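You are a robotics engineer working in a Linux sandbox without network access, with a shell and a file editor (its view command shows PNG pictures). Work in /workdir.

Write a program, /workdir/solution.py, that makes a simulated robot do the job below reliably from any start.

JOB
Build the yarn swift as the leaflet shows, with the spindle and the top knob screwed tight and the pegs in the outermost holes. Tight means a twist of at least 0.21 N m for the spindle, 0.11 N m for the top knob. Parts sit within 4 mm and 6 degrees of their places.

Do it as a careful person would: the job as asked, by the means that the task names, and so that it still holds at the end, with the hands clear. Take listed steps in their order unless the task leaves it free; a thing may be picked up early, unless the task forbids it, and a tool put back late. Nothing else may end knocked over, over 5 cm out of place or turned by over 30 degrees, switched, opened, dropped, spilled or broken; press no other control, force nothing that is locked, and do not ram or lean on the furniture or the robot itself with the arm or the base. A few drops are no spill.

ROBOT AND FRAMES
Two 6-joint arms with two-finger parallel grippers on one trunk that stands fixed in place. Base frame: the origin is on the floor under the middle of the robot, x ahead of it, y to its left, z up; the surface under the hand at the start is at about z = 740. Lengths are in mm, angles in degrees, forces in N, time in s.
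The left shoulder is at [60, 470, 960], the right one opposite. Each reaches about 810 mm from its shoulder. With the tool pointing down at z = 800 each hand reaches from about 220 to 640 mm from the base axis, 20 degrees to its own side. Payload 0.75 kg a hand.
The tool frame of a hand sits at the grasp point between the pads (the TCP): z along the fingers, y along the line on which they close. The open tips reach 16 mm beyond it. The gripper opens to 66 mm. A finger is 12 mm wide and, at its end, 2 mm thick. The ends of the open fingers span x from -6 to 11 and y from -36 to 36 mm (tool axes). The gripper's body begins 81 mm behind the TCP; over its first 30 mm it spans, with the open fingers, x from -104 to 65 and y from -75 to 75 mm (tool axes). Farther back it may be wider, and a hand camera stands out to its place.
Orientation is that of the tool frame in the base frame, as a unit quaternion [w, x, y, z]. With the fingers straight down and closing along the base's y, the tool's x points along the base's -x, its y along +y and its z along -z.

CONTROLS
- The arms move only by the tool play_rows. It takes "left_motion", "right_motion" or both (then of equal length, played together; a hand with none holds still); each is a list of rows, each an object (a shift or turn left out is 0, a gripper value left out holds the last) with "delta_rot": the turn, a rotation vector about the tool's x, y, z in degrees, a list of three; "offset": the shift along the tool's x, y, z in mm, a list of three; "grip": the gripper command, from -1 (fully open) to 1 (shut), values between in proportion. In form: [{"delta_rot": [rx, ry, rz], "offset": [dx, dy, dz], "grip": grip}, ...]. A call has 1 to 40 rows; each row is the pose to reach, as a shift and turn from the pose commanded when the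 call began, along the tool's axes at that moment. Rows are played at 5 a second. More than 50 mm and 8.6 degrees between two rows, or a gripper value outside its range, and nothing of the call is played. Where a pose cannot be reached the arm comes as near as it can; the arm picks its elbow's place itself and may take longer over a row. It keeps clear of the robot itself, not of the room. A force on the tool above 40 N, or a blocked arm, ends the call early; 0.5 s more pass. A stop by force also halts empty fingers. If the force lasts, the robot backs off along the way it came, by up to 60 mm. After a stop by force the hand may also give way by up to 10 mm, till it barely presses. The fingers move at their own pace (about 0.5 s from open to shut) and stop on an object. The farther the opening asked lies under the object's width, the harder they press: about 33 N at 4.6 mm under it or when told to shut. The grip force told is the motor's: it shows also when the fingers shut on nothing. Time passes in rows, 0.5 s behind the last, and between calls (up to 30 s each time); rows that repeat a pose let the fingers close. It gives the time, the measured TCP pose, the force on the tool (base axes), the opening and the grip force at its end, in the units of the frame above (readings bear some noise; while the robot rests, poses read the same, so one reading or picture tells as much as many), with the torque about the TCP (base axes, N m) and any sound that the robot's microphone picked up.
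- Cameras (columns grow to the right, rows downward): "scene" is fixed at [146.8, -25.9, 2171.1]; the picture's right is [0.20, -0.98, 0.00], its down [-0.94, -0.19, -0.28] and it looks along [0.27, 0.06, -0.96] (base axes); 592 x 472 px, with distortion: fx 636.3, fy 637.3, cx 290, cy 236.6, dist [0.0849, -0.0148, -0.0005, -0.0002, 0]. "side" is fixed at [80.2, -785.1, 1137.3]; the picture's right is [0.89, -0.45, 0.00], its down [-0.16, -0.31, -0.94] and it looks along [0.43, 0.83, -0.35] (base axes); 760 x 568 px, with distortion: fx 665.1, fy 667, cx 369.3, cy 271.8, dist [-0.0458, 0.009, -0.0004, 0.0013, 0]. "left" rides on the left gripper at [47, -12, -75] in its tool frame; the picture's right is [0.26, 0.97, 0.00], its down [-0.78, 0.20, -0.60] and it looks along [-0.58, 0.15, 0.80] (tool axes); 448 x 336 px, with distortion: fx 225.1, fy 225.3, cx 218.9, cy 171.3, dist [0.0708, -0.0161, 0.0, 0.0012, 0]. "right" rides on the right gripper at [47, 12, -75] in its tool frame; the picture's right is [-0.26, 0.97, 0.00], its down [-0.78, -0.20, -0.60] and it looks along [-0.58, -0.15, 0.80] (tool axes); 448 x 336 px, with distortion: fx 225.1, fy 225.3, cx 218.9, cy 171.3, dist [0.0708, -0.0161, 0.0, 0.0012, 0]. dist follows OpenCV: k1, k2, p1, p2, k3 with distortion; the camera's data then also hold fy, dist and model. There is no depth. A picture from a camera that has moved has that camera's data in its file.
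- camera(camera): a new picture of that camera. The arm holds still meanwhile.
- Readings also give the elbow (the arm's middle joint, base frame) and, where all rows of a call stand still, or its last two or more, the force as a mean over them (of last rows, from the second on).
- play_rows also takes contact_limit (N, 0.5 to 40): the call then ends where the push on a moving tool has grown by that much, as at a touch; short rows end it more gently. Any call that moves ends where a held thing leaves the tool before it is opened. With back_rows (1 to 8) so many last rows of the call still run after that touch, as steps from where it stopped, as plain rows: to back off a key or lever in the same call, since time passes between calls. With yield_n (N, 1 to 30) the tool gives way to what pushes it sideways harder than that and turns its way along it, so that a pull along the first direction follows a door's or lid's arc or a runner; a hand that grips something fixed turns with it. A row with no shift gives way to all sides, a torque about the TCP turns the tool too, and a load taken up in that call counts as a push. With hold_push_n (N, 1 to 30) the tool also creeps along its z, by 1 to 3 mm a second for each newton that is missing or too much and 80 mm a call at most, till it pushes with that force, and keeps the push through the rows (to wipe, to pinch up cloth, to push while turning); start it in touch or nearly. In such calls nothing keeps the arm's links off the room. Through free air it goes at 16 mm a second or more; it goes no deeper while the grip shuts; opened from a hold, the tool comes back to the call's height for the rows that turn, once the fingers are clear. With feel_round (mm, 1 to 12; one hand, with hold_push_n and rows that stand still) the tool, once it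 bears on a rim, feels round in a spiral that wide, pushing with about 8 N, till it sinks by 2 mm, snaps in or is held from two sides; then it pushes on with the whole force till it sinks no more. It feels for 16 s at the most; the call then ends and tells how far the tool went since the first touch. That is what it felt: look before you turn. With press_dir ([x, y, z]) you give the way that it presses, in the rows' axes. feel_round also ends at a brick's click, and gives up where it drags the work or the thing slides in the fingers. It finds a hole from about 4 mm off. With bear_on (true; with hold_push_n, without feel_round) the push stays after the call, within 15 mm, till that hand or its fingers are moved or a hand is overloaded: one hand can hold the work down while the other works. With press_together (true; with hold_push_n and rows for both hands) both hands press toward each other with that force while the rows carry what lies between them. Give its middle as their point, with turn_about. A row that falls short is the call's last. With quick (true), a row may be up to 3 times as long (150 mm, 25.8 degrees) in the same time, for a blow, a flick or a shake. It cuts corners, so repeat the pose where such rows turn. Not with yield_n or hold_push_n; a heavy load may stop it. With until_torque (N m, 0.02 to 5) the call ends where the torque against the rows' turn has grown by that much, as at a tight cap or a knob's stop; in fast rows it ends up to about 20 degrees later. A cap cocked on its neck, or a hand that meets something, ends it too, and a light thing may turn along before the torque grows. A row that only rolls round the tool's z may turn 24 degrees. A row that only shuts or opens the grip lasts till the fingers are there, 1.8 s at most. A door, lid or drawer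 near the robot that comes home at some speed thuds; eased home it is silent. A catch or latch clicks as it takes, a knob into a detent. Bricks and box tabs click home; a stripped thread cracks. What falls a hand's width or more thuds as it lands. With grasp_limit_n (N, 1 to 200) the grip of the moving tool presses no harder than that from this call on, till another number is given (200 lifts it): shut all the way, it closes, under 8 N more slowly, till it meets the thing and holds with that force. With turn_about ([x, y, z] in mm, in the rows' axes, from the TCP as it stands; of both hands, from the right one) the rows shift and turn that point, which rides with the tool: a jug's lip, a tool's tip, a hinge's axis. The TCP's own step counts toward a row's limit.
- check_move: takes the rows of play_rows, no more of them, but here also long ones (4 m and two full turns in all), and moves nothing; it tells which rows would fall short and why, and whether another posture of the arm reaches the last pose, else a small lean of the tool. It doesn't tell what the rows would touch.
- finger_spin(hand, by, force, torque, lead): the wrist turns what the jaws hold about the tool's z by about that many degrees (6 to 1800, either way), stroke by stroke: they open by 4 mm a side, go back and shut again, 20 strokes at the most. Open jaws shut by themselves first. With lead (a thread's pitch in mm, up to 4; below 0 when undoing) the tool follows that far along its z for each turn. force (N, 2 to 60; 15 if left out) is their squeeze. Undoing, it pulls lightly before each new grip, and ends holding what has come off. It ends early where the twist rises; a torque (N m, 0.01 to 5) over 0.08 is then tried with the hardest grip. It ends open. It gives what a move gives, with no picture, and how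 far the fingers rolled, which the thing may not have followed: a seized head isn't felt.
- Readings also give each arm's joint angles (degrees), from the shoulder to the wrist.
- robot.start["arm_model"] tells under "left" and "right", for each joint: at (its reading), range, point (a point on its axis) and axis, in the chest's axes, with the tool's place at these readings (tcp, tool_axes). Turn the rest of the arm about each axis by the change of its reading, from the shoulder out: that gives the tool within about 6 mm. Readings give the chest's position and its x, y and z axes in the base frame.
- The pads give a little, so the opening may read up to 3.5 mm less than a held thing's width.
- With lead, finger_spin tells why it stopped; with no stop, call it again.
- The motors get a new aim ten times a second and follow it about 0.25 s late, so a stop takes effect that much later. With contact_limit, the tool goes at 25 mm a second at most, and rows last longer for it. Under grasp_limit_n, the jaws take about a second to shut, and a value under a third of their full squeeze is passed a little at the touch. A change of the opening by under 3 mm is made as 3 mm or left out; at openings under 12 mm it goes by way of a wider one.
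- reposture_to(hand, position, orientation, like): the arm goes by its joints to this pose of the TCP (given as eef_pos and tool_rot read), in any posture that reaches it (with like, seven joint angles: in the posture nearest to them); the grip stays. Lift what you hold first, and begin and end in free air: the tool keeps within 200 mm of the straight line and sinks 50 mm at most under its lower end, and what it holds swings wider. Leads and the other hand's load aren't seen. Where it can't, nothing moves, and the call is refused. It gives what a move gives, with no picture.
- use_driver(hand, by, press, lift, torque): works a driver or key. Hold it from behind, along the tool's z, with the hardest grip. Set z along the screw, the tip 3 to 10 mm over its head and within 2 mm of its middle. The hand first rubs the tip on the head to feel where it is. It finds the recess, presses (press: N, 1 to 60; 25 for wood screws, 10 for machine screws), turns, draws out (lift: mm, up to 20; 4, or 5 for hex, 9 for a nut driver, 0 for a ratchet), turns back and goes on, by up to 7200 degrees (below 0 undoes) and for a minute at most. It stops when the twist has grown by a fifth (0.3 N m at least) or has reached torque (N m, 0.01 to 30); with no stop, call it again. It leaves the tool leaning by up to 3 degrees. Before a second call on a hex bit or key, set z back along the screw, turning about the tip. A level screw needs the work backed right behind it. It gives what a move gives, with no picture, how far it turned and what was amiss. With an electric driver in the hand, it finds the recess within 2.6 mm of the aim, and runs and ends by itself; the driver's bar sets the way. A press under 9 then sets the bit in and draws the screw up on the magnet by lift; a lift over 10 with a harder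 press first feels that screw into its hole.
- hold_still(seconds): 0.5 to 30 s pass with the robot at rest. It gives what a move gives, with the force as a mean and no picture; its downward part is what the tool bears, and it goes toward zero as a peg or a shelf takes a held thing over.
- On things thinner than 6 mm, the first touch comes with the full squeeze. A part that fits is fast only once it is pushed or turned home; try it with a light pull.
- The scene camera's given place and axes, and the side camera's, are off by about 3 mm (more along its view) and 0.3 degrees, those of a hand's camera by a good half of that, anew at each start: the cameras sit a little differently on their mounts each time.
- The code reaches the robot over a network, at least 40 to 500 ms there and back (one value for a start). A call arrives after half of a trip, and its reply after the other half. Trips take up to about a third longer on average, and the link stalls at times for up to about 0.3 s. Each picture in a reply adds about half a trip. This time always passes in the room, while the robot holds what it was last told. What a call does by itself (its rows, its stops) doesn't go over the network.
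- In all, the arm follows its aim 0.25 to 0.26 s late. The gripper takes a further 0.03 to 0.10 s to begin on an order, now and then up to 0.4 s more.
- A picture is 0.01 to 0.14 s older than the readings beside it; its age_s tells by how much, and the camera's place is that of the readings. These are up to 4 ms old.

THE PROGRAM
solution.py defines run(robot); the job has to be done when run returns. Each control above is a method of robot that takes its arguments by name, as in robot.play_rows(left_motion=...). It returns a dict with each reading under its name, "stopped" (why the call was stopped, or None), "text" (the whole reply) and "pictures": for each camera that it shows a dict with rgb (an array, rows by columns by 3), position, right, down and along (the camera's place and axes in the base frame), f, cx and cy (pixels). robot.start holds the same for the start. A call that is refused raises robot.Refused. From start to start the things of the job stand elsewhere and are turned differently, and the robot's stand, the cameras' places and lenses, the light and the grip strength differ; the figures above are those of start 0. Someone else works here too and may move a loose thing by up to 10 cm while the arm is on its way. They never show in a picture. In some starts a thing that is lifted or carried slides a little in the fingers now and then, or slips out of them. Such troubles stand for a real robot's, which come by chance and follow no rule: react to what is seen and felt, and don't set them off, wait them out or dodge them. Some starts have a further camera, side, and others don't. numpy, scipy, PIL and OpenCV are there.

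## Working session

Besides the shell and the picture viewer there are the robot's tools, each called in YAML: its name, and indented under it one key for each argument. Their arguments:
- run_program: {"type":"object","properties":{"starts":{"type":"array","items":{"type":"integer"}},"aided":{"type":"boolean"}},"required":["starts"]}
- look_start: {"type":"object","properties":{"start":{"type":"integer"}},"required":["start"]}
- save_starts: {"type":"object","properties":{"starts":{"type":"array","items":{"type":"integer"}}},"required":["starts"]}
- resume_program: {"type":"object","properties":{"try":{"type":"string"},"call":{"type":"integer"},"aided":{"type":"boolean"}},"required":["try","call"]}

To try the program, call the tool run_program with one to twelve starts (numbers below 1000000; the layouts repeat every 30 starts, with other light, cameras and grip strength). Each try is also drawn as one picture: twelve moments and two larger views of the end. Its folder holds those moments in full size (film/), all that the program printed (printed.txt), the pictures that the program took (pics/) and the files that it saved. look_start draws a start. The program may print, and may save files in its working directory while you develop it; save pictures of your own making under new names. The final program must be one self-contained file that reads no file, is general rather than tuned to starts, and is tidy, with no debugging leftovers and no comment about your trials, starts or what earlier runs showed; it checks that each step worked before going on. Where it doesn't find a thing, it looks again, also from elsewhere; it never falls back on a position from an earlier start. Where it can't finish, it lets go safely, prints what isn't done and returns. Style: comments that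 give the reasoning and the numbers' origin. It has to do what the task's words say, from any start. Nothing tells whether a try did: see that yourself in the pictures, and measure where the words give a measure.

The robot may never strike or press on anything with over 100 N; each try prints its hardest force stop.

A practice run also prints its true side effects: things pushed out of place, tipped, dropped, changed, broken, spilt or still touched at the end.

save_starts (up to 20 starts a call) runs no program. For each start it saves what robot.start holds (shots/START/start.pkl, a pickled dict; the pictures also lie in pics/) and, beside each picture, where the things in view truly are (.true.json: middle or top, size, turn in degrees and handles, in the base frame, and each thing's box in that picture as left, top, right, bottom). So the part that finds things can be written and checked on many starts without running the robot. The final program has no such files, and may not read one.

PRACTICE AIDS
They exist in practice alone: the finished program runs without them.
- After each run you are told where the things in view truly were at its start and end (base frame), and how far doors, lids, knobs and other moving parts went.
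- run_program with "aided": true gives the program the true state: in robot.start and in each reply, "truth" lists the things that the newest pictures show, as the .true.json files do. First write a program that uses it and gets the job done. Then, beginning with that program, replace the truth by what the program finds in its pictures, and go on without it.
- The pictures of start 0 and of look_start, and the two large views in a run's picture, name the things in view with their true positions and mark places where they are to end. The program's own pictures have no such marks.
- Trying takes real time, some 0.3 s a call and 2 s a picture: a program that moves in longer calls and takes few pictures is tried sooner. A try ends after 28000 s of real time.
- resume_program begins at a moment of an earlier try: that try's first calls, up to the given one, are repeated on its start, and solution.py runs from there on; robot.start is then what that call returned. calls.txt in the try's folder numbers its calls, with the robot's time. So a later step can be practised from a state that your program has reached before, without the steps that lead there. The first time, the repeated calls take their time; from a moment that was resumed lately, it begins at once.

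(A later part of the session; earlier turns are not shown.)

run_program:
  starts: [112,108,107,110,111,113,114,115,118,119]

```text
start 112: the program ran to its end; ended at 1623 s after 902 calls; force stops 0; side effects: none; picture: runs/036_start112/film.png
truly, at the start (base frame, mm): swift base bar middle [551.0, 21.0, 752.0], turned 9.0 degrees; swift foot bar middle [503.0, 232.0, 752.0], turned -170.0 degrees; spacer middle [628.0, 319.0, 750.0], turned -20.0 degrees; thick washer middle [599.0, -95.0, 744.0], turned -171.0 degrees; swift arm middle [355.0, -138.0, 749.0], turned -89.0 degrees; swift arm middle [312.0, 292.0, 749.0], turned -89.0 degrees; thick washer middle [434.0, -119.0, 744.0], turned 169.0 degrees; yarn peg middle [546.0, -163.0, 807.0], turned -88.0 degrees; yarn peg middle [548.0, -211.0, 807.0], turned -88.0 degrees; yarn peg middle [549.0, -259.0, 807.0], turned -88.0 degrees; yarn peg middle [551.0, -307.0, 807.0], turned -88.0 degrees; spindle middle [539.0, 495.0, 755.0], turned 165.0 degrees; top knob middle [467.0, 355.0, 752.0], turned 17.0 degrees; peg block middle [548.0, -235.0, 755.0], turned -88.0 degrees; cork brake ring middle [378.0, -470.0, 744.0], turned -90.0 degrees; steel rod middle [586.0, -478.0, 836.0], turned -90.0 degrees
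truly, at the end (base frame, mm): swift base bar middle [508.0, 143.0, 752.0], turned 4.0 degrees; swift foot bar middle [508.0, 143.0, 752.0], turned 95.0 degrees; spacer middle [508.0, 143.0, 796.0], turned -16.0 degrees; thick washer middle [509.0, 143.0, 810.0], turned 39.0 degrees; swift arm middle [509.0, 143.0, 823.0], turned -141.0 degrees; swift arm middle [509.0, 143.0, 823.0], turned -50.0 degrees; thick washer middle [508.0, 143.0, 836.0], turned 23.0 degrees; yarn peg middle [368.0, 30.0, 876.0], turned -66.0 degrees; yarn peg middle [625.0, 5.0, 876.0], turned 29.0 degrees; yarn peg middle [650.0, 257.0, 876.0], turned 118.0 degrees; yarn peg middle [392.0, 282.0, 876.0], turned -174.0 degrees; spindle middle [508.0, 143.0, 798.0], turned 158.0 degrees; top knob middle [508.0, 143.0, 853.0], turned -20.0 degrees; cork brake ring middle [378.0, -630.0, 744.0], turned -90.0 degrees; cork brake ring middle [408.0, -550.0, 744.0], turned -90.0 degrees; yarn guide post middle [508.0, -640.0, 808.0], turned -90.0 degrees
The swift is built.

start 108: the program ran to its end; ended at 1258 s after 663 calls; force stops 0; side effects: none; picture: runs/036_start108/film.png
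truly, at the start (base frame, mm): swift base bar middle [566.0, -97.0, 752.0], turned -102.0 degrees; swift foot bar middle [388.0, 284.0, 752.0], turned -102.0 degrees; spacer middle [572.0, 231.0, 750.0], turned -38.0 degrees; thick washer middle [562.0, 115.0, 744.0], turned 157.0 degrees; swift arm middle [284.0, -77.0, 749.0], turned 87.0 degrees; swift arm middle [247.0, 379.0, 749.0], turned 89.0 degrees; thick washer middle [433.0, 38.0, 744.0], turned 158.0 degrees; yarn peg middle [461.0, -78.0, 807.0], turned -90.0 degrees; yarn peg middle [461.0, -126.0, 807.0], turned -90.0 degrees; yarn peg middle [461.0, -174.0, 807.0], turned -90.0 degrees; yarn peg middle [461.0, -222.0, 807.0], turned -90.0 degrees; spindle middle [600.0, 401.0, 755.0], turned -159.0 degrees; top knob middle [405.0, 104.0, 752.0], turned 107.0 degrees; peg block middle [461.0, -150.0, 755.0], turned -90.0 degrees; steel rod middle [536.0, -428.0, 836.0], turned -90.0 degrees; cork brake ring middle [328.0, -420.0, 744.0], turned -90.0 degrees
truly, at the end (base frame, mm): swift base bar middle [459.0, 213.0, 752.0], turned -91.0 degrees; swift foot bar middle [459.0, 213.0, 752.0], turned 0.0 degrees; spacer middle [459.0, 213.0, 796.0], turned -33.0 degrees; thick washer middle [459.0, 213.0, 810.0], turned 168.0 degrees; swift arm middle [459.0, 214.0, 823.0], turned 148.0 degrees; swift arm middle [459.0, 214.0, 823.0], turned 57.0 degrees; thick washer middle [459.0, 213.0, 836.0], turned 170.0 degrees; yarn peg middle [360.0, 62.0, 876.0], turned -78.0 degrees; yarn peg middle [306.0, 310.0, 876.0], turned -167.0 degrees; yarn peg middle [557.0, 365.0, 876.0], turned 102.0 degrees; yarn peg middle [612.0, 117.0, 876.0], turned 26.0 degrees; spindle middle [459.0, 213.0, 798.0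], turned 0.0 degrees; top knob middle [459.0, 213.0, 853.0], turned 15.0 degrees; cork brake ring middle [328.0, -580.0, 744.0], turned -90.0 degrees; yarn guide post middle [458.0, -590.0, 808.0], turned -90.0 degrees; cork brake ring middle [358.0, -500.0, 744.0], turned -90.0 degrees
The swift is built.

start 107: the program ran to its end; ended at 1171 s after 670 calls; force stops 0; side effects: none; picture: runs/036_start107/film.png
truly, at the start (base frame, mm): swift base bar middle [362.0, 187.0, 752.0], turned 48.0 degrees; swift foot bar middle [298.0, 471.0, 752.0], turned -78.0 degrees; spacer middle [601.0, 361.0, 750.0], turned 60.0 degrees; thick washer middle [415.0, -111.0, 744.0], turned -70.0 degrees; swift arm middle [567.0, -85.0, 749.0], turned -89.0 degrees; swift arm middle [215.0, 315.0, 749.0], turned -91.0 degrees; thick washer middle [587.0, 540.0, 744.0], turned 54.0 degrees; yarn peg middle [268.0, -81.0, 807.0], turned -105.0 degrees; yarn peg middle [255.0, -128.0, 807.0], turned -105.0 degrees; yarn peg middle [242.0, -174.0, 807.0], turned -105.0 degrees; yarn peg middle [230.0, -220.0, 807.0], turned -105.0 degrees; spindle middle [541.0, 232.0, 755.0], turned -68.0 degrees; top knob middle [449.0, 335.0, 752.0], turned 37.0 degrees; peg block middle [249.0, -151.0, 755.0], turned -105.0 degrees; spindle block middle [418.0, 540.0, 754.0], turned -90.0 degrees; leaflet middle [720.0, 46.0, 873.0], turned -94.0 degrees
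truly, at the end (base frame, mm): swift base bar middle [414.0, 112.0, 752.0], turned -149.0 degrees; swift foot bar middle [414.0, 112.0, 752.0], turned 121.0 degrees; spacer middle [414.0, 113.0, 796.0], turned -30.0 degrees; thick washer middle [414.0, 113.0, 810.0], turned 175.0 degrees; swift arm middle [413.0, 113.0, 823.0], turned -9.0 degrees; swift arm middle [413.0, 113.0, 823.0], turned -99.0 degrees; thick washer middle [414.0, 112.0, 836.0], turned -118.0 degrees; yarn peg middle [384.0, -66.0, 876.0], turned -114.0 degrees; yarn peg middle [593.0, 86.0, 876.0], turned -157.0 degrees; yarn peg middle [446.0, 294.0, 876.0], turned 159.0 degrees; yarn peg middle [234.0, 140.0, 876.0], turned 142.0 degrees; spindle middle [414.0, 112.0, 798.0], turned -16.0 degrees; top knob middle [414.0, 112.0, 853.0], turned 2.0 degrees; yarn guide post middle [408.0, -540.0, 808.0], turned -90.0 degrees; cork brake ring middle [278.0, -530.0, 744.0], turned -90.0 degrees; lazy kate base middle [401.0, -750.0, 761.0], turned -90.0 degrees
The swift is built.

start 110: the program ran to its end; ended at 1346 s after 744 calls; force stops 0; side effects: none; picture: runs/036_start110/film.png
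truly, at the start (base frame, mm): swift base bar middle [598.0, 135.0, 752.0], turned -55.0 degrees; swift foot bar middle [420.0, 403.0, 752.0], turned -85.0 degrees; spacer middle [781.0, 436.0, 750.0], turned -116.0 degrees; thick washer middle [543.0, -59.0, 744.0], turned -123.0 degrees; swift arm middle [313.0, -95.0, 749.0], turned -95.0 degrees; swift arm middle [329.0, 422.0, 749.0], turned -91.0 degrees; thick washer middle [456.0, 188.0, 744.0], turned 76.0 degrees; yarn peg middle [403.0, -39.0, 807.0], turned -81.0 degrees; yarn peg middle [410.0, -86.0, 807.0], turned -81.0 degrees; yarn peg middle [418.0, -133.0, 807.0], turned -81.0 degrees; yarn peg middle [425.0, -181.0, 807.0], turned -81.0 degrees; spindle middle [556.0, 380.0, 755.0], turned 153.0 degrees; top knob middle [467.0, 105.0, 752.0], turned -152.0 degrees; peg block middle [414.0, -110.0, 755.0], turned -81.0 degrees; spindle block middle [518.0, 540.0, 754.0], turned -90.0 degrees; cork brake ring middle [378.0, -370.0, 744.0], turned -90.0 degrees
truly, at the end (base frame, mm): swift base bar middle [489.0, 217.0, 752.0], turned 28.0 degrees; swift foot bar middle [489.0, 217.0, 752.0], turned -62.0 degrees; spacer middle [489.0, 218.0, 796.0], turned -55.0 degrees; thick washer middle [489.0, 217.0, 836.0], turned 82.0 degrees; swift arm middle [489.0, 217.0, 823.0], turned 156.0 degrees; swift arm middle [489.0, 217.0, 823.0], turned 65.0 degrees; thick washer middle [489.0, 217.0, 810.0], turned -161.0 degrees; yarn peg middle [414.0, 52.0, 876.0], turned -84.0 degrees; yarn peg middle [655.0, 144.0, 876.0], turned -99.0 degrees; yarn peg middle [324.0, 290.0, 876.0], turned 156.0 degrees; yarn peg middle [565.0, 381.0, 876.0], turned 54.0 degrees; spindle middle [489.0, 217.0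, 798.0], turned -1.0 degrees; top knob middle [489.0, 217.0, 853.0], turned 158.0 degrees; cork brake ring middle [378.0, -530.0, 744.0], turned -90.0 degrees; yarn guide post middle [508.0, -540.0, 808.0], turned -90.0 degrees; cork brake ring middle [408.0, -450.0, 744.0], turned -90.0 degrees
The swift is built.

start 111: the program ran to its end; ended at 1465 s after 754 calls; force stops 0; side effects: none; picture: runs/036_start111/film.png
truly, at the start (base frame, mm): swift base bar middle [484.0, 14.0, 752.0], turned -176.0 degrees; swift foot bar middle [357.0, 198.0, 752.0], turned -90.0 degrees; spacer middle [344.0, 383.0, 750.0], turned 93.0 degrees; thick washer middle [518.0, -158.0, 744.0], turned 39.0 degrees; swift arm middle [289.0, -262.0, 749.0], turned 95.0 degrees; swift arm middle [281.0, 216.0, 749.0], turned -90.0 degrees; thick washer middle [516.0, 309.0, 744.0], turned 89.0 degrees; yarn peg middle [445.0, -210.0, 807.0], turned -115.0 degrees; yarn peg middle [425.0, -253.0, 807.0], turned -115.0 degrees; yarn peg middle [405.0, -297.0, 807.0], turned -115.0 degrees; yarn peg middle [385.0, -341.0, 807.0], turned -115.0 degrees; spindle middle [507.0, 165.0, 755.0], turned 137.0 degrees; top knob middle [584.0, 256.0, 752.0], turned -75.0 degrees; peg block middle [415.0, -275.0, 755.0], turned -115.0 degrees; spindle block middle [468.0, 390.0, 754.0], turned -90.0 degrees; steel rod middle [536.0, -528.0, 836.0], turned -90.0 degrees
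truly, at the end (base frame, mm): swift base bar middle [464.0, 128.0, 752.0], turned 85.0 degrees; swift foot bar middle [464.0, 128.0, 752.0], turned -4.0 degrees; spacer middle [464.0, 128.0, 796.0], turned 100.0 degrees; thick washer middle [464.0, 128.0, 836.0], turned -85.0 degrees; swift arm middle [464.0, 127.0, 823.0], turned 115.0 degrees; swift arm middle [464.0, 127.0, 823.0], turned -154.0 degrees; thick washer middle [464.0, 128.0, 810.0], turned -68.0 degrees; yarn peg middle [301.0, 48.0, 876.0], turned -79.0 degrees; yarn peg middle [540.0, -37.0, 876.0], turned 10.0 degrees; yarn peg middle [627.0, 206.0, 876.0], turned 116.0 degrees; yarn peg middle [388.0, 292.0, 876.0], turned 149.0 degrees; spindle middle [464.0, 128.0, 798.0], turned -5.0 degrees; top knob middle [464.0, 128.0, 853.0], turned -108.0 degrees; cork brake ring middle [328.0, -680.0, 744.0], turned -90.0 degrees; cork brake ring middle [358.0, -600.0, 744.0], turned -90.0 degrees; yarn guide post middle [458.0, -690.0, 808.0], turned -90.0 degrees
The swift is built.

start 113: the program ran to its end; ended at 1331 s after 732 calls; force stops 0; side effects: none; picture: runs/036_start113/film.png
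truly, at the start (base frame, mm): swift base bar middle [442.0, 4.0, 752.0], turned -14.0 degrees; swift foot bar middle [393.0, 302.0, 752.0], turned -83.0 degrees; spacer middle [486.0, 158.0, 750.0], turned 98.0 degrees; thick washer middle [543.0, -238.0, 744.0], turned 42.0 degrees; swift arm middle [249.0, -151.0, 749.0], turned -89.0 degrees; swift arm middle [291.0, 308.0, 749.0], turned -88.0 degrees; thick washer middle [510.0, 398.0, 744.0], turned -143.0 degrees; yarn peg middle [437.0, -147.0, 807.0], turned -103.0 degrees; yarn peg middle [426.0, -194.0, 807.0], turned -103.0 degrees; yarn peg middle [415.0, -241.0, 807.0], turned -103.0 degrees; yarn peg middle [404.0, -287.0, 807.0], turned -103.0 degrees; spindle middle [365.0, 576.0, 755.0], turned -29.0 degrees; top knob middle [555.0, 166.0, 752.0], turned 100.0 degrees; peg block middle [420.0, -217.0, 755.0], turned -103.0 degrees; spindle block middle [468.0, 490.0, 754.0], turned -90.0 degrees; leaflet middle [701.0, 66.0, 873.0], turned -92.0 degrees
truly, at the end (base frame, mm): swift base bar middle [416.0, 72.0, 752.0], turned 11.0 degrees; swift foot bar middle [416.0, 72.0, 752.0], turned -78.0 degrees; spacer middle [416.0, 72.0, 796.0], turned 38.0 degrees; thick washer middle [416.0, 72.0, 810.0], turned -105.0 degrees; swift arm middle [416.0, 71.0, 823.0], turned 96.0 degrees; swift arm middle [416.0, 71.0, 823.0], turned -175.0 degrees; thick washer middle [416.0, 72.0, 836.0], turned 26.0 degrees; yarn peg middle [435.0, -109.0, 876.0], turned -99.0 degrees; yarn peg middle [236.0, 56.0, 876.0], turned -175.0 degrees; yarn peg middle [597.0, 87.0, 876.0], turned 109.0 degrees; yarn peg middle [398.0, 251.0, 876.0], turned 95.0 degrees; spindle middle [416.0, 72.0, 798.0], turned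 22.0 degrees; top knob middle [416.0, 72.0, 853.0], turned 105.0 degrees; cork brake ring middle [328.0, -580.0, 744.0], turned -90.0 degrees; yarn guide post middle [458.0, -590.0, 808.0], turned -90.0 degrees; cork brake ring middle [358.0, -500.0, 744.0], turned -90.0 degrees
The swift is built.

start 114: the program ran to its end; ended at 1210 s after 715 calls; force stops 0; side effects: none; picture: runs/036_start114/film.png
truly, at the start (base frame, mm): swift base bar middle [504.0, 113.0, 752.0], turned -88.0 degrees; swift foot bar middle [626.0, 356.0, 752.0], turned 0.0 degrees; spacer middle [562.0, 154.0, 750.0], turned 14.0 degrees; thick washer middle [625.0, -124.0, 744.0], turned 171.0 degrees; swift arm middle [400.0, -112.0, 749.0], turned -91.0 degrees; swift arm middle [297.0, 294.0, 749.0], turned 85.0 degrees; thick washer middle [444.0, 353.0, 744.0], turned -154.0 degrees; yarn peg middle [552.0, -102.0, 807.0], turned -111.0 degrees; yarn peg middle [535.0, -147.0, 807.0], turned -111.0 degrees; yarn peg middle [518.0, -191.0, 807.0], turned -111.0 degrees; yarn peg middle [501.0, -236.0, 807.0], turned -111.0 degrees; spindle middle [622.0, 226.0, 755.0], turned 92.0 degrees; top knob middle [433.0, 299.0, 752.0], turned -3.0 degrees; yarn guide post middle [508.0, -590.0, 808.0], turned -90.0 degrees; cork brake ring middle [378.0, -580.0, 744.0], turned -90.0 degrees; cork brake ring middle [408.0, -500.0, 744.0], turned -90.0 degrees
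truly, at the end (base frame, mm): swift base bar middle [509.0, 144.0, 752.0], turned -99.0 degrees; swift foot bar middle [509.0, 143.0, 752.0], turned -9.0 degrees; spacer middle [509.0, 143.0, 796.0], turned -36.0 degrees; thick washer middle [509.0, 144.0, 836.0], turned -69.0 degrees; swift arm middle [509.0, 144.0, 823.0], turned 74.0 degrees; swift arm middle [509.0, 144.0, 823.0], turned 163.0 degrees; thick washer middle [509.0, 144.0, 810.0], turned -9.0 degrees; yarn peg middle [459.0, -30.0, 876.0], turned -106.0 degrees; yarn peg middle [335.0, 197.0, 876.0], turned -163.0 degrees; yarn peg middle [559.0, 318.0, 876.0], turned 106.0 degrees; yarn peg middle [682.0, 91.0, 876.0], turned 39.0 degrees; spindle middle [509.0, 144.0, 798.0], turned -178.0 degrees; top knob middle [509.0, 144.0, 853.0], turned 57.0 degrees; cork brake ring middle [378.0, -580.0, 744.0], turned -90.0 degrees; yarn guide post middle [508.0, -590.0, 808.0], turned -90.0 degrees; cork brake ring middle [408.0, -500.0, 744.0], turned -90.0 degrees
The swift is built.

start 115: the program ran to its end; ended at 640 s after 303 calls; force stops 0; side effects: ys low is still touched; picture: runs/036_start115/film.png
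truly, at the start (base frame, mm): swift base bar middle [471.0, 91.0, 752.0], turned -13.0 degrees; swift foot bar middle [303.0, 326.0, 752.0], turned -91.0 degrees; spacer middle [473.0, 188.0, 750.0], turned 68.0 degrees; thick washer middle [434.0, -29.0, 744.0], turned 135.0 degrees; swift arm middle [215.0, -205.0, 749.0], turned -88.0 degrees; swift arm middle [227.0, 249.0, 749.0], turned -94.0 degrees; thick washer middle [619.0, 201.0, 744.0], turned 61.0 degrees; yarn peg middle [356.0, -193.0, 807.0], turned -101.0 degrees; yarn peg middle [347.0, -240.0, 807.0], turned -101.0 degrees; yarn peg middle [339.0, -287.0, 807.0], turned -101.0 degrees; yarn peg middle [330.0, -335.0, 807.0], turned -101.0 degrees; spindle middle [466.0, 291.0, 755.0], turned -53.0 degrees; top knob middle [561.0, 376.0, 752.0], turned 19.0 degrees; spindle block middle [418.0, 440.0, 754.0], turned -90.0 degrees; peg block middle [343.0, -264.0, 755.0], turned -101.0 degrees; leaflet middle [735.0, -58.0, 873.0], turned -89.0 degrees
truly, at the end (base frame, mm): swift base bar middle [433.0, 127.0, 752.0], turned 29.0 degrees; swift foot bar middle [433.0, 127.0, 752.0], turned -60.0 degrees; spacer middle [433.0, 128.0, 796.0], turned 7.0 degrees; thick washer middle [433.0, 127.0, 810.0], turned 149.0 degrees; swift arm middle [213.0, -207.0, 780.0], turned -85.0 degrees; swift arm middle [227.0, 249.0, 749.0], turned -94.0 degrees; thick washer middle [619.0, 201.0, 744.0], turned 61.0 degrees; yarn peg middle [356.0, -193.0, 807.0], turned -101.0 degrees; yarn peg middle [347.0, -240.0, 807.0], turned -101.0 degrees; yarn peg middle [339.0, -287.0, 807.0], turned -101.0 degrees; yarn peg middle [330.0, -335.0, 807.0], turned -101.0 degrees; spindle middle [433.0, 127.0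, 798.0], turned 19.0 degrees; top knob middle [561.0, 376.0, 752.0], turned 19.0 degrees; peg block middle [343.0, -264.0, 755.0], turned -101.0 degrees; cork brake ring middle [278.0, -470.0, 744.0], turned -90.0 degrees; cork brake ring middle [308.0, -550.0, 744.0], turned -90.0 degrees
Stopped because no clear way for the right hand. Not done: fit the dark arm, fit the light arm, fit the washer, fit the knob, fit the peg, fit the peg, fit the peg, fit the peg.

start 118: the program ran to its end; ended at 1406 s after 776 calls; force stops 0; side effects: none; picture: runs/036_start118/film.png
truly, at the start (base frame, mm): swift base bar middle [598.0, -155.0, 752.0], turned -93.0 degrees; swift foot bar middle [453.0, 102.0, 752.0], turned 151.0 degrees; spacer middle [413.0, 231.0, 750.0], turned -139.0 degrees; thick washer middle [391.0, -44.0, 744.0], turned -11.0 degrees; swift arm middle [270.0, -211.0, 749.0], turned 92.0 degrees; swift arm middle [285.0, 216.0, 749.0], turned -90.0 degrees; thick washer middle [227.0, 51.0, 744.0], turned -9.0 degrees; yarn peg middle [513.0, -211.0, 807.0], turned -95.0 degrees; yarn peg middle [509.0, -259.0, 807.0], turned -95.0 degrees; yarn peg middle [505.0, -307.0, 807.0], turned -95.0 degrees; yarn peg middle [501.0, -355.0, 807.0], turned -95.0 degrees; spindle middle [514.0, 239.0, 755.0], turned 31.0 degrees; top knob middle [565.0, 335.0, 752.0], turned -58.0 degrees; peg block middle [507.0, -283.0, 755.0], turned -95.0 degrees
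truly, at the end (base frame, mm): swift base bar middle [471.0, 186.0, 752.0], turned -141.0 degrees; swift foot bar middle [471.0, 186.0, 752.0], turned -50.0 degrees; spacer middle [471.0, 187.0, 796.0], turned -67.0 degrees; thick washer middle [471.0, 186.0, 810.0], turned 64.0 degrees; swift arm middle [472.0, 186.0, 823.0], turned -139.0 degrees; swift arm middle [472.0, 186.0, 823.0], turned -50.0 degrees; thick washer middle [471.0, 186.0, 836.0], turned 121.0 degrees; yarn peg middle [336.0, 67.0, 876.0], turned -49.0 degrees; yarn peg middle [354.0, 324.0, 876.0], turned -150.0 degrees; yarn peg middle [609.0, 306.0, 876.0], turned 120.0 degrees; yarn peg middle [588.0, 48.0, 876.0], turned 29.0 degrees; spindle middle [471.0, 186.0, 798.0], turned -92.0 degrees; top knob middle [471.0, 186.0, 853.0], turned -83.0 degrees; cork brake ring middle [328.0, -680.0, 744.0], turned -90.0 degrees; cork brake ring middle [358.0, -600.0, 744.0], turned -90.0 degrees; yarn guide post middle [458.0, -690.0, 808.0], turned -90.0 degrees
The swift is built.

start 119: the program ran to its end; ended at 1626 s after 751 calls; force stops 0; side effects: none; picture: runs/036_start119/film.png
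truly, at the start (base frame, mm): swift base bar middle [593.0, 67.0, 752.0], turned 90.0 degrees; swift foot bar middle [366.0, 245.0, 752.0], turned -98.0 degrees; spacer middle [506.0, 167.0, 750.0], turned -98.0 degrees; thick washer middle [460.0, 69.0, 744.0], turned -36.0 degrees; swift arm middle [282.0, -254.0, 749.0], turned -96.0 degrees; swift arm middle [268.0, 277.0, 749.0], turned 84.0 degrees; thick washer middle [489.0, -91.0, 744.0], turned -33.0 degrees; yarn peg middle [519.0, -173.0, 807.0], turned -109.0 degrees; yarn peg middle [503.0, -218.0, 807.0], turned -109.0 degrees; yarn peg middle [488.0, -264.0, 807.0], turned -109.0 degrees; yarn peg middle [472.0, -309.0, 807.0], turned -109.0 degrees; spindle middle [542.0, 276.0, 755.0], turned 128.0 degrees; top knob middle [480.0, 11.0, 752.0], turned 102.0 degrees; peg block middle [496.0, -241.0, 755.0], turned -109.0 degrees; spindle block middle [468.0, 390.0, 754.0], turned -90.0 degrees
truly, at the end (base frame, mm): swift base bar middle [450.0, 124.0, 752.0], turned 60.0 degrees; swift foot bar middle [450.0, 123.0, 752.0], turned -30.0 degrees; spacer middle [450.0, 123.0, 796.0], turned -168.0 degrees; thick washer middle [450.0, 124.0, 810.0], turned 91.0 degrees; swift arm middle [450.0, 124.0, 823.0], turned 68.0 degrees; swift arm middle [450.0, 124.0, 823.0], turned -23.0 degrees; thick washer middle [450.0, 124.0, 836.0], turned -12.0 degrees; yarn peg middle [383.0, -44.0, 876.0], turned -82.0 degrees; yarn peg middle [283.0, 195.0, 876.0], turned -169.0 degrees; yarn peg middle [517.0, 292.0, 876.0], turned 99.0 degrees; yarn peg middle [617.0, 54.0, 876.0], turned 53.0 degrees; spindle middle [450.0, 124.0, 798.0], turned 11.0 degrees; top knob middle [450.0, 124.0, 853.0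], turned 77.0 degrees; cork brake ring middle [328.0, -680.0, 744.0], turned -90.0 degrees; cork brake ring middle [358.0, -600.0, 744.0], turned -90.0 degrees; yarn guide post middle [458.0, -690.0, 808.0], turned -90.0 degrees
The swift is built.
```

```bash
cd /workdir && cat sumlog.sh && tail -n 60 runs/036_start115/log.txt | cut -c1-220
```

```text
#!/bin/bash
# the steps and troubles of some runs
for d in "$@"; do echo "== $d"; grep -a 'TROUBLE\|RETRY\|RECOVER\|STOPPED\|Error\|felt\|tight at\|cpu\|SAVED' $d/log.txt | grep -av 'torque grew\|it sank' | sed 's/ after call.*//; s/; the commanded.*//; s/STOPPED play_rows stopped in//' | awk '{ if ($3=="SAVED") {printf "%s ", $4} else {printf "\n  %s\n", substr($0,1,150)} }' | grep -v '^$'; done
[289 613] seated washer [-0.05  0.34  0.52] [-0.16 -0.4   0.  ]
[291 619] review [('spindle', 4, 7), ('spacer', 0, 0)]
[291 619] nudged [] blank []
[291 619] SAVED darkarm_291 after call 291
[291 619] fetch dark arm inf None
[291 619] shift dark arm right 16.0 (34, 44, 1.2, True) [410. -35. 740.]
[293 627] explain [('dark arm', 112, 165, '')]
[293 627] sight dark arm [-0.62  0.64  0.  ]
[295 630] explain [('dark arm', 91, 159, '')]
[295 630] sight dark arm [-0.04  0.15  0.  ]
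[300 637] shut dark arm 36.5 34
[301 637] explain [('dark arm', 152, 193, '')]
[301 637] clasp [ 0.51 -0.35 -0.38] [-0.27  0.03 -0.11]
[303 639] explain [('dark arm', 63, 177, 'blank')]
[303 639] explain [('dark arm', 74, 189, '')]
[303 639] explain [('dark arm', 78, 194, '')]
[303 639] explain [('dark arm', 56, 172, 'blank')]
[303 639] explain [('dark arm', 134, 187, '')]
[303 639] in hand [ 1.13 -0.32  7.89] [-1.68  7.89 -0.62]
[303 639] TROUBLE dark arm no clear way for the right hand
[303 639] RECOVER no clear way for the right hand
[303 639] RECOVER no clear way for the right hand
[303 639] RECOVER no clear way for the right hand
[303 639] TROUBLE dark arm no clear way for the right hand
[303 639] RECOVER no clear way for the right hand
[303 639] RECOVER no clear way for the right hand
[303 639] RECOVER no clear way for the right hand
[303 639] TROUBLE dark arm no clear way for the right hand
[303 639] RECOVER no clear way for the right hand
[303 639] RECOVER no clear way for the right hand
[303 639] RECOVER no clear way for the right hand
[303 639] TROUBLE dark arm no clear way for the right hand
[303 639] RECOVER no clear way for the right hand
[303 639] RECOVER no clear way for the right hand
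[303 639] RECOVER no clear way for the right hand
[303 639] TROUBLE dark arm no clear way for the right hand
[303 639] RECOVER no clear way for the right hand
[303 639] RECOVER no clear way for the right hand
[303 639] RECOVER no clear way for the right hand
[303 639] TROUBLE dark arm no clear way for the right hand
[303 639] RECOVER no clear way for the right hand
[303 639] RECOVER no clear way for the right hand
[303 639] RECOVER no clear way for the right hand
[303 639] TROUBLE dark arm no clear way for the right hand
[303 639] RECOVER no clear way for the right hand
[303 639] RECOVER no clear way for the right hand
[303 639] RECOVER no clear way for the right hand
[303 639] TROUBLE dark arm no clear way for the right hand
[303 639] RECOVER no clear way for the right hand
[303 639] RECOVER no clear way for the right hand
[303 639] RECOVER no clear way for the right hand
[303 639] TROUBLE dark arm no clear way for the right hand
[303 639] RECOVER no clear way for the right hand
[303 639] RECOVER no clear way for the right hand
[303 639] RECOVER no clear way for the right hand
[303 639] TROUBLE dark arm no clear way for the right hand
[303 639] RECOVER no clear way for the right hand
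[303 639] RECOVER no clear way for the right hand
[303 639] RECOVER no clear way for the right hand
[303 639] cpu 36.37
```

View /workdir/runs/036_start115/film.png

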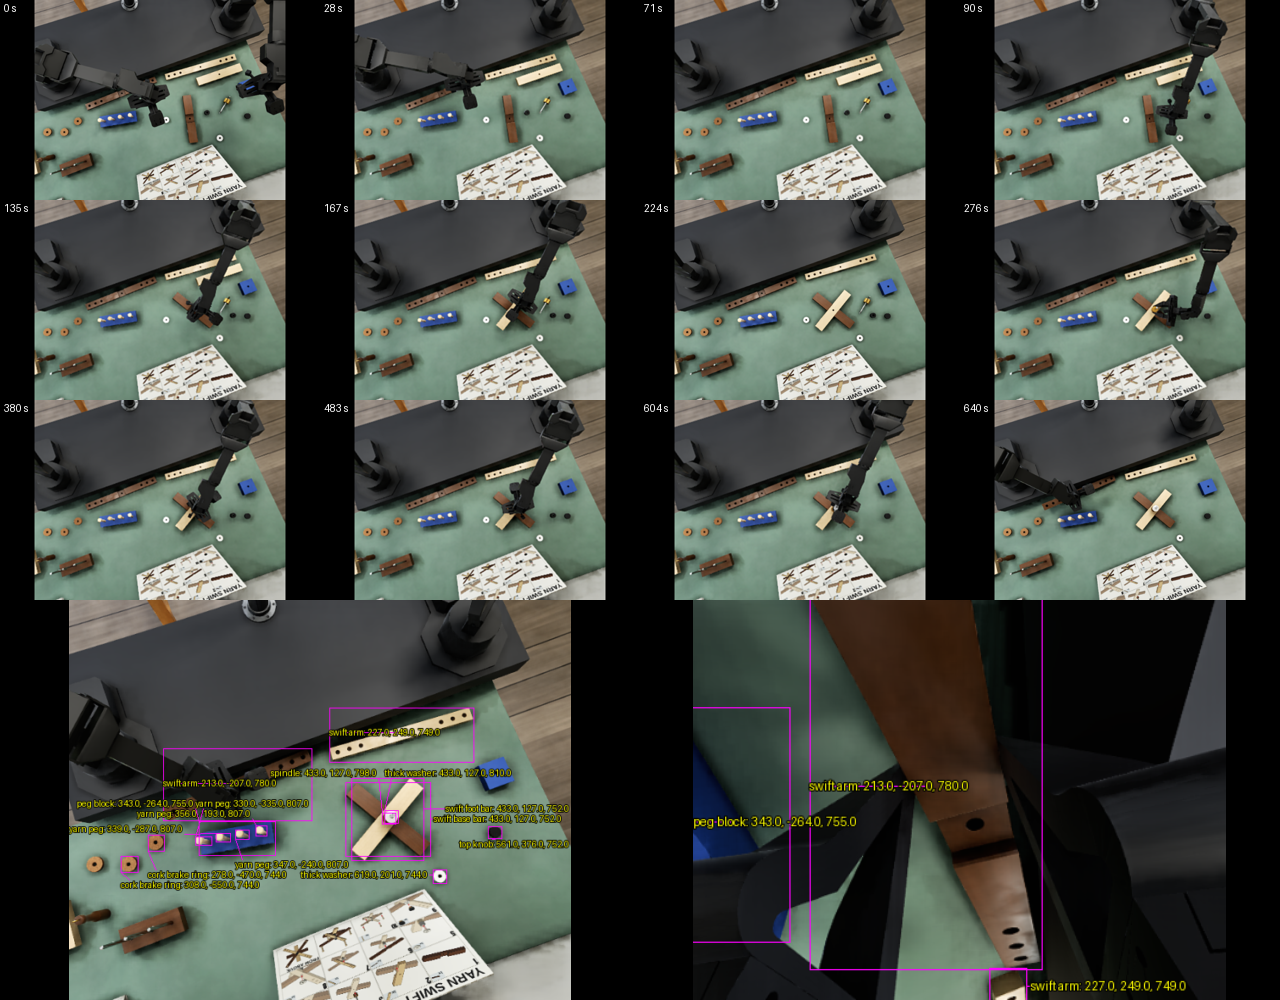

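```bash
cd /workdir && cat src/e_cell.py
```

```text
# ---------------------------------------------------------------- looking and moving

STILL = np.eye(4)
DECK_ITEMS = [(solid, STILL) for solid in DECK]


def tool_pose(place, yaw, lean=0.0):
    """The tool with its camera toward `yaw` + 180, its fingers leaning toward `yaw`."""
    return pose(place, rot(UP * yaw) @ rot([0, 180 - lean, 0]))


def grip_for(opening):
    return float(np.clip(1 - 2 * opening / FULL_OPENING, -1, 1))


class Cell:
    """The robot, its cameras and the things on the table."""

    def __init__(self, robot):
        self.robot, self.belief = robot, Belief()
        self.arms = [Arm(self.belief, robot.start, side) for side in ("left", "right")]
        self.left, self.right = self.arms
        self.cameras = {name: Frame(self.belief, None, camera_pose(picture), [3.5] * 3 + [0.3] * 3)
                        for name, picture in robot.start["pictures"].items() if name in ("scene", "side")}
        self.things, self.leaflets, self.clutter = [], [], []
        self.tried = collections.Counter()     # how often each part has been reached for with each hand and grip

    def other(self, arm):
        return self.right if arm is self.left else self.left

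    def call(self, control, **arguments):
        try:
            reply = getattr(self.robot, control)(**arguments)
        except self.robot.Refused as refusal:
            raise Trouble("a call was refused: %s" % refusal)
        if control != "camera":
            for arm in self.arms:
                arm.read(reply)
        return reply

    def known(self):
        return [thing for thing in self.things if thing.known]

    def view(self, name):
        picture = self.call("camera", camera=name)["pictures"][name]
        if name in self.cameras:
            return View(picture, self.cameras[name])
        arm = self.left if name == "left" else self.right
        # The camera's place, with its mount averaged over all pictures, is a steadier reading of the tool's.
        arm.pictures += 1
        arm.mount = between(arm.mount, inverse(arm.chain(arm.joints)[0]) @ camera_pose(picture), 1 / arm.pictures)
        arm.joints = arm.solve(camera_pose(picture) @ inverse(arm.mount))
        arm.tool.attach(arm, arm.pose, [0.3] * 3 + [0.1] * 3)
        return View(picture, arm.camera)

    def screens(self, view):
        """What can hide a part in a picture."""
        items = DECK_ITEMS + self.leaflets
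        for arm in self.arms:
            items += arm.finger_items(arm.tool.pose, arm.opening) if view.camera is arm.camera else arm.items()
        return items

    def play(self, arm, commands, grip=None, **options):
        """Play commanded poses as rows, with more between them where a step is too long; returns the last reply."""
        poses = []
        for last, T in zip([arm.command] + commands, commands):
            mm, degrees = apart(last, T)
            count = int(max(mm / 48, degrees / 8.4)) + 1
            poses += [between(last, T, i / count) for i in range(1, count)] + [T]
        for i in range(0, len(poses), 40):
            steps = [inverse(arm.command) @ T for T in poses[i:i + 40]]
            rows = [{"offset": D[:3, 3].tolist(), "delta_rot": rotvec(D[:3, :3]).tolist()} for D in steps]
            if grip is not None:
                rows[0]["grip"] = grip
            reply = self.call("play_rows", **{arm.side + "_motion": rows}, **options)
            arm.command = poses[i:i + 40][-1]
            if reply["stopped"]:
                arm.resync()
                break
        return reply

    def follow(self, arm, path, grip=None, free=True, **options):
        """Move along joint readings, one to a row; a move through free air teaches the joints' lag."""
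        commands, way = arm.commands(path)
        travel = np.abs(path[-1] - arm.joints)[:5].max()
        reply = self.play(arm, commands, grip, **options)
        if free and not reply["stopped"]:
            arm.learn_lag(way, travel)
        return reply

    def standing(self, ignore=()):
        """All solids that no hand holds, the robot's arms apart."""
        things = [thing for thing in self.known() if thing not in ignore and all(thing is not a.held for a in self.arms)]
        return DECK_ITEMS + self.leaflets + self.clutter + [item for thing in things for item in thing.items()]

    def room(self, arm, q, opening, load, obstacles, limit, table=True):
        """The clearance of the hand, forearm and load (solids posed in the tool's frame) at joint readings q."""
        T = arm.chain(q + arm.state[:6])[0]
        moving = Bodies(arm.hand_items(T, opening) + arm.link_items(q)[1:] + [(s, T @ at) for s, at in load])
        return moving.gap(obstacles, min(limit, moving.low[:, 2].min() - TABLE_Z) if table else limit)

    def route(self, arm, goal, opening):
        """Joint readings, one to a row, to `goal`: straight in the joints, else by way of raised poses."""
        obstacles, load, margin = Bodies(self.standing() + self.other(arm).items()), arm.load(), 30
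        ends = [max(1.0, self.room(arm, q, opening, load, obstacles, margin)) for q in (arm.joints, goal)]
        best = (-np.inf, None)
        for height in (0, 60, 130, 200, 270):
            corners = [arm.joints] + [arm.lifted(q, TABLE_Z + 100 + height) for q in (arm.joints, goal) if height] + [goal]
            path = arm.rows(corners, 0.6 if load else 1.0)
            places = np.array([arm.chain(q)[0][:3, 3] for q in [arm.joints] + path])
            # Near its ends a path may come as close to things as the ends themselves do.
            need = np.min([0.7 * end + 0.15 * np.linalg.norm(places[1:] - place, axis=1)
                           for end, place in zip(ends, places[[0, -1]])], 0).clip(0, margin)
            worst = min(self.room(arm, q, opening, load, obstacles, margin) / n for q, n in zip(path, need))
            if worst >= 1:
                return path
            best = max(best, (worst, path), key=first)
        if best[0] < 0.4:
            raise Trouble("no clear way for the %s hand" % arm.side)
        return best[1]

    def travel(self, arm, T, opening=None):
        goal = arm.reach(T)
        if goal is None:
            raise Trouble("a pose is out of the %s hand's reach" % arm.side)
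        path = self.route(arm, goal, max(arm.opening, opening or 0))
        arm.parked = False
        self.expect_free(self.follow(arm, path, grip_for(opening) if opening else None))

    def expect_free(self, reply):
        if reply["stopped"]:
            raise Trouble("a move was stopped: %s" % reply["stopped"])

    def line(self, arm, T, step):
        """Joint readings that take the tool straight to T, `step` mm to a row."""
        start = arm.pose
        mm, degrees = apart(start, T)
        count = int(max(mm / step, degrees / 5)) + 1
        path = [arm.reach(between(start, T, (i + 1) / count)) for i in range(count)]
        if any(q is None for q in path):
            raise Trouble("a line leaves the %s hand's reach" % arm.side)
        return path

    def glide(self, arm, T, step=15, within=None, free=True):
        """Move straight to T and, if asked, correct what friction has left till it is `within` so many mm."""
        for _ in range(4):
            self.expect_free(self.follow(arm, self.line(arm, T, step), free=free))
            mm, degrees = apart(arm.pose, T)
            if within is None or max(mm, degrees) < within:
                break

    def withdraw(self, arm, T):
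        """Move straight toward T for as far as the arm reaches."""
        aims = (between(arm.pose, T, share) for share in (1, 0.8, 0.6, 0.4, 0.2))
        self.glide(arm, next((aim for aim in aims if arm.reach(aim, -2) is not None), T), 10)

    def press(self, arm, force):
        """Bear straight down with a force; with none, the joints are left slack within their friction."""
        self.expect_free(self.follow(arm, [arm.pressing(arm.joints, force)], free=False))

    def park(self, arm):
        """Draw the arm in beside its shoulder, out of the cameras' and the other arm's way."""
        if not arm.parked:
            outward = np.sign(arm.shoulder[1])
            self.travel(arm, tool_pose(arm.shoulder + [210, outward * 170, 110], outward * 39))
            arm.parked = True
```

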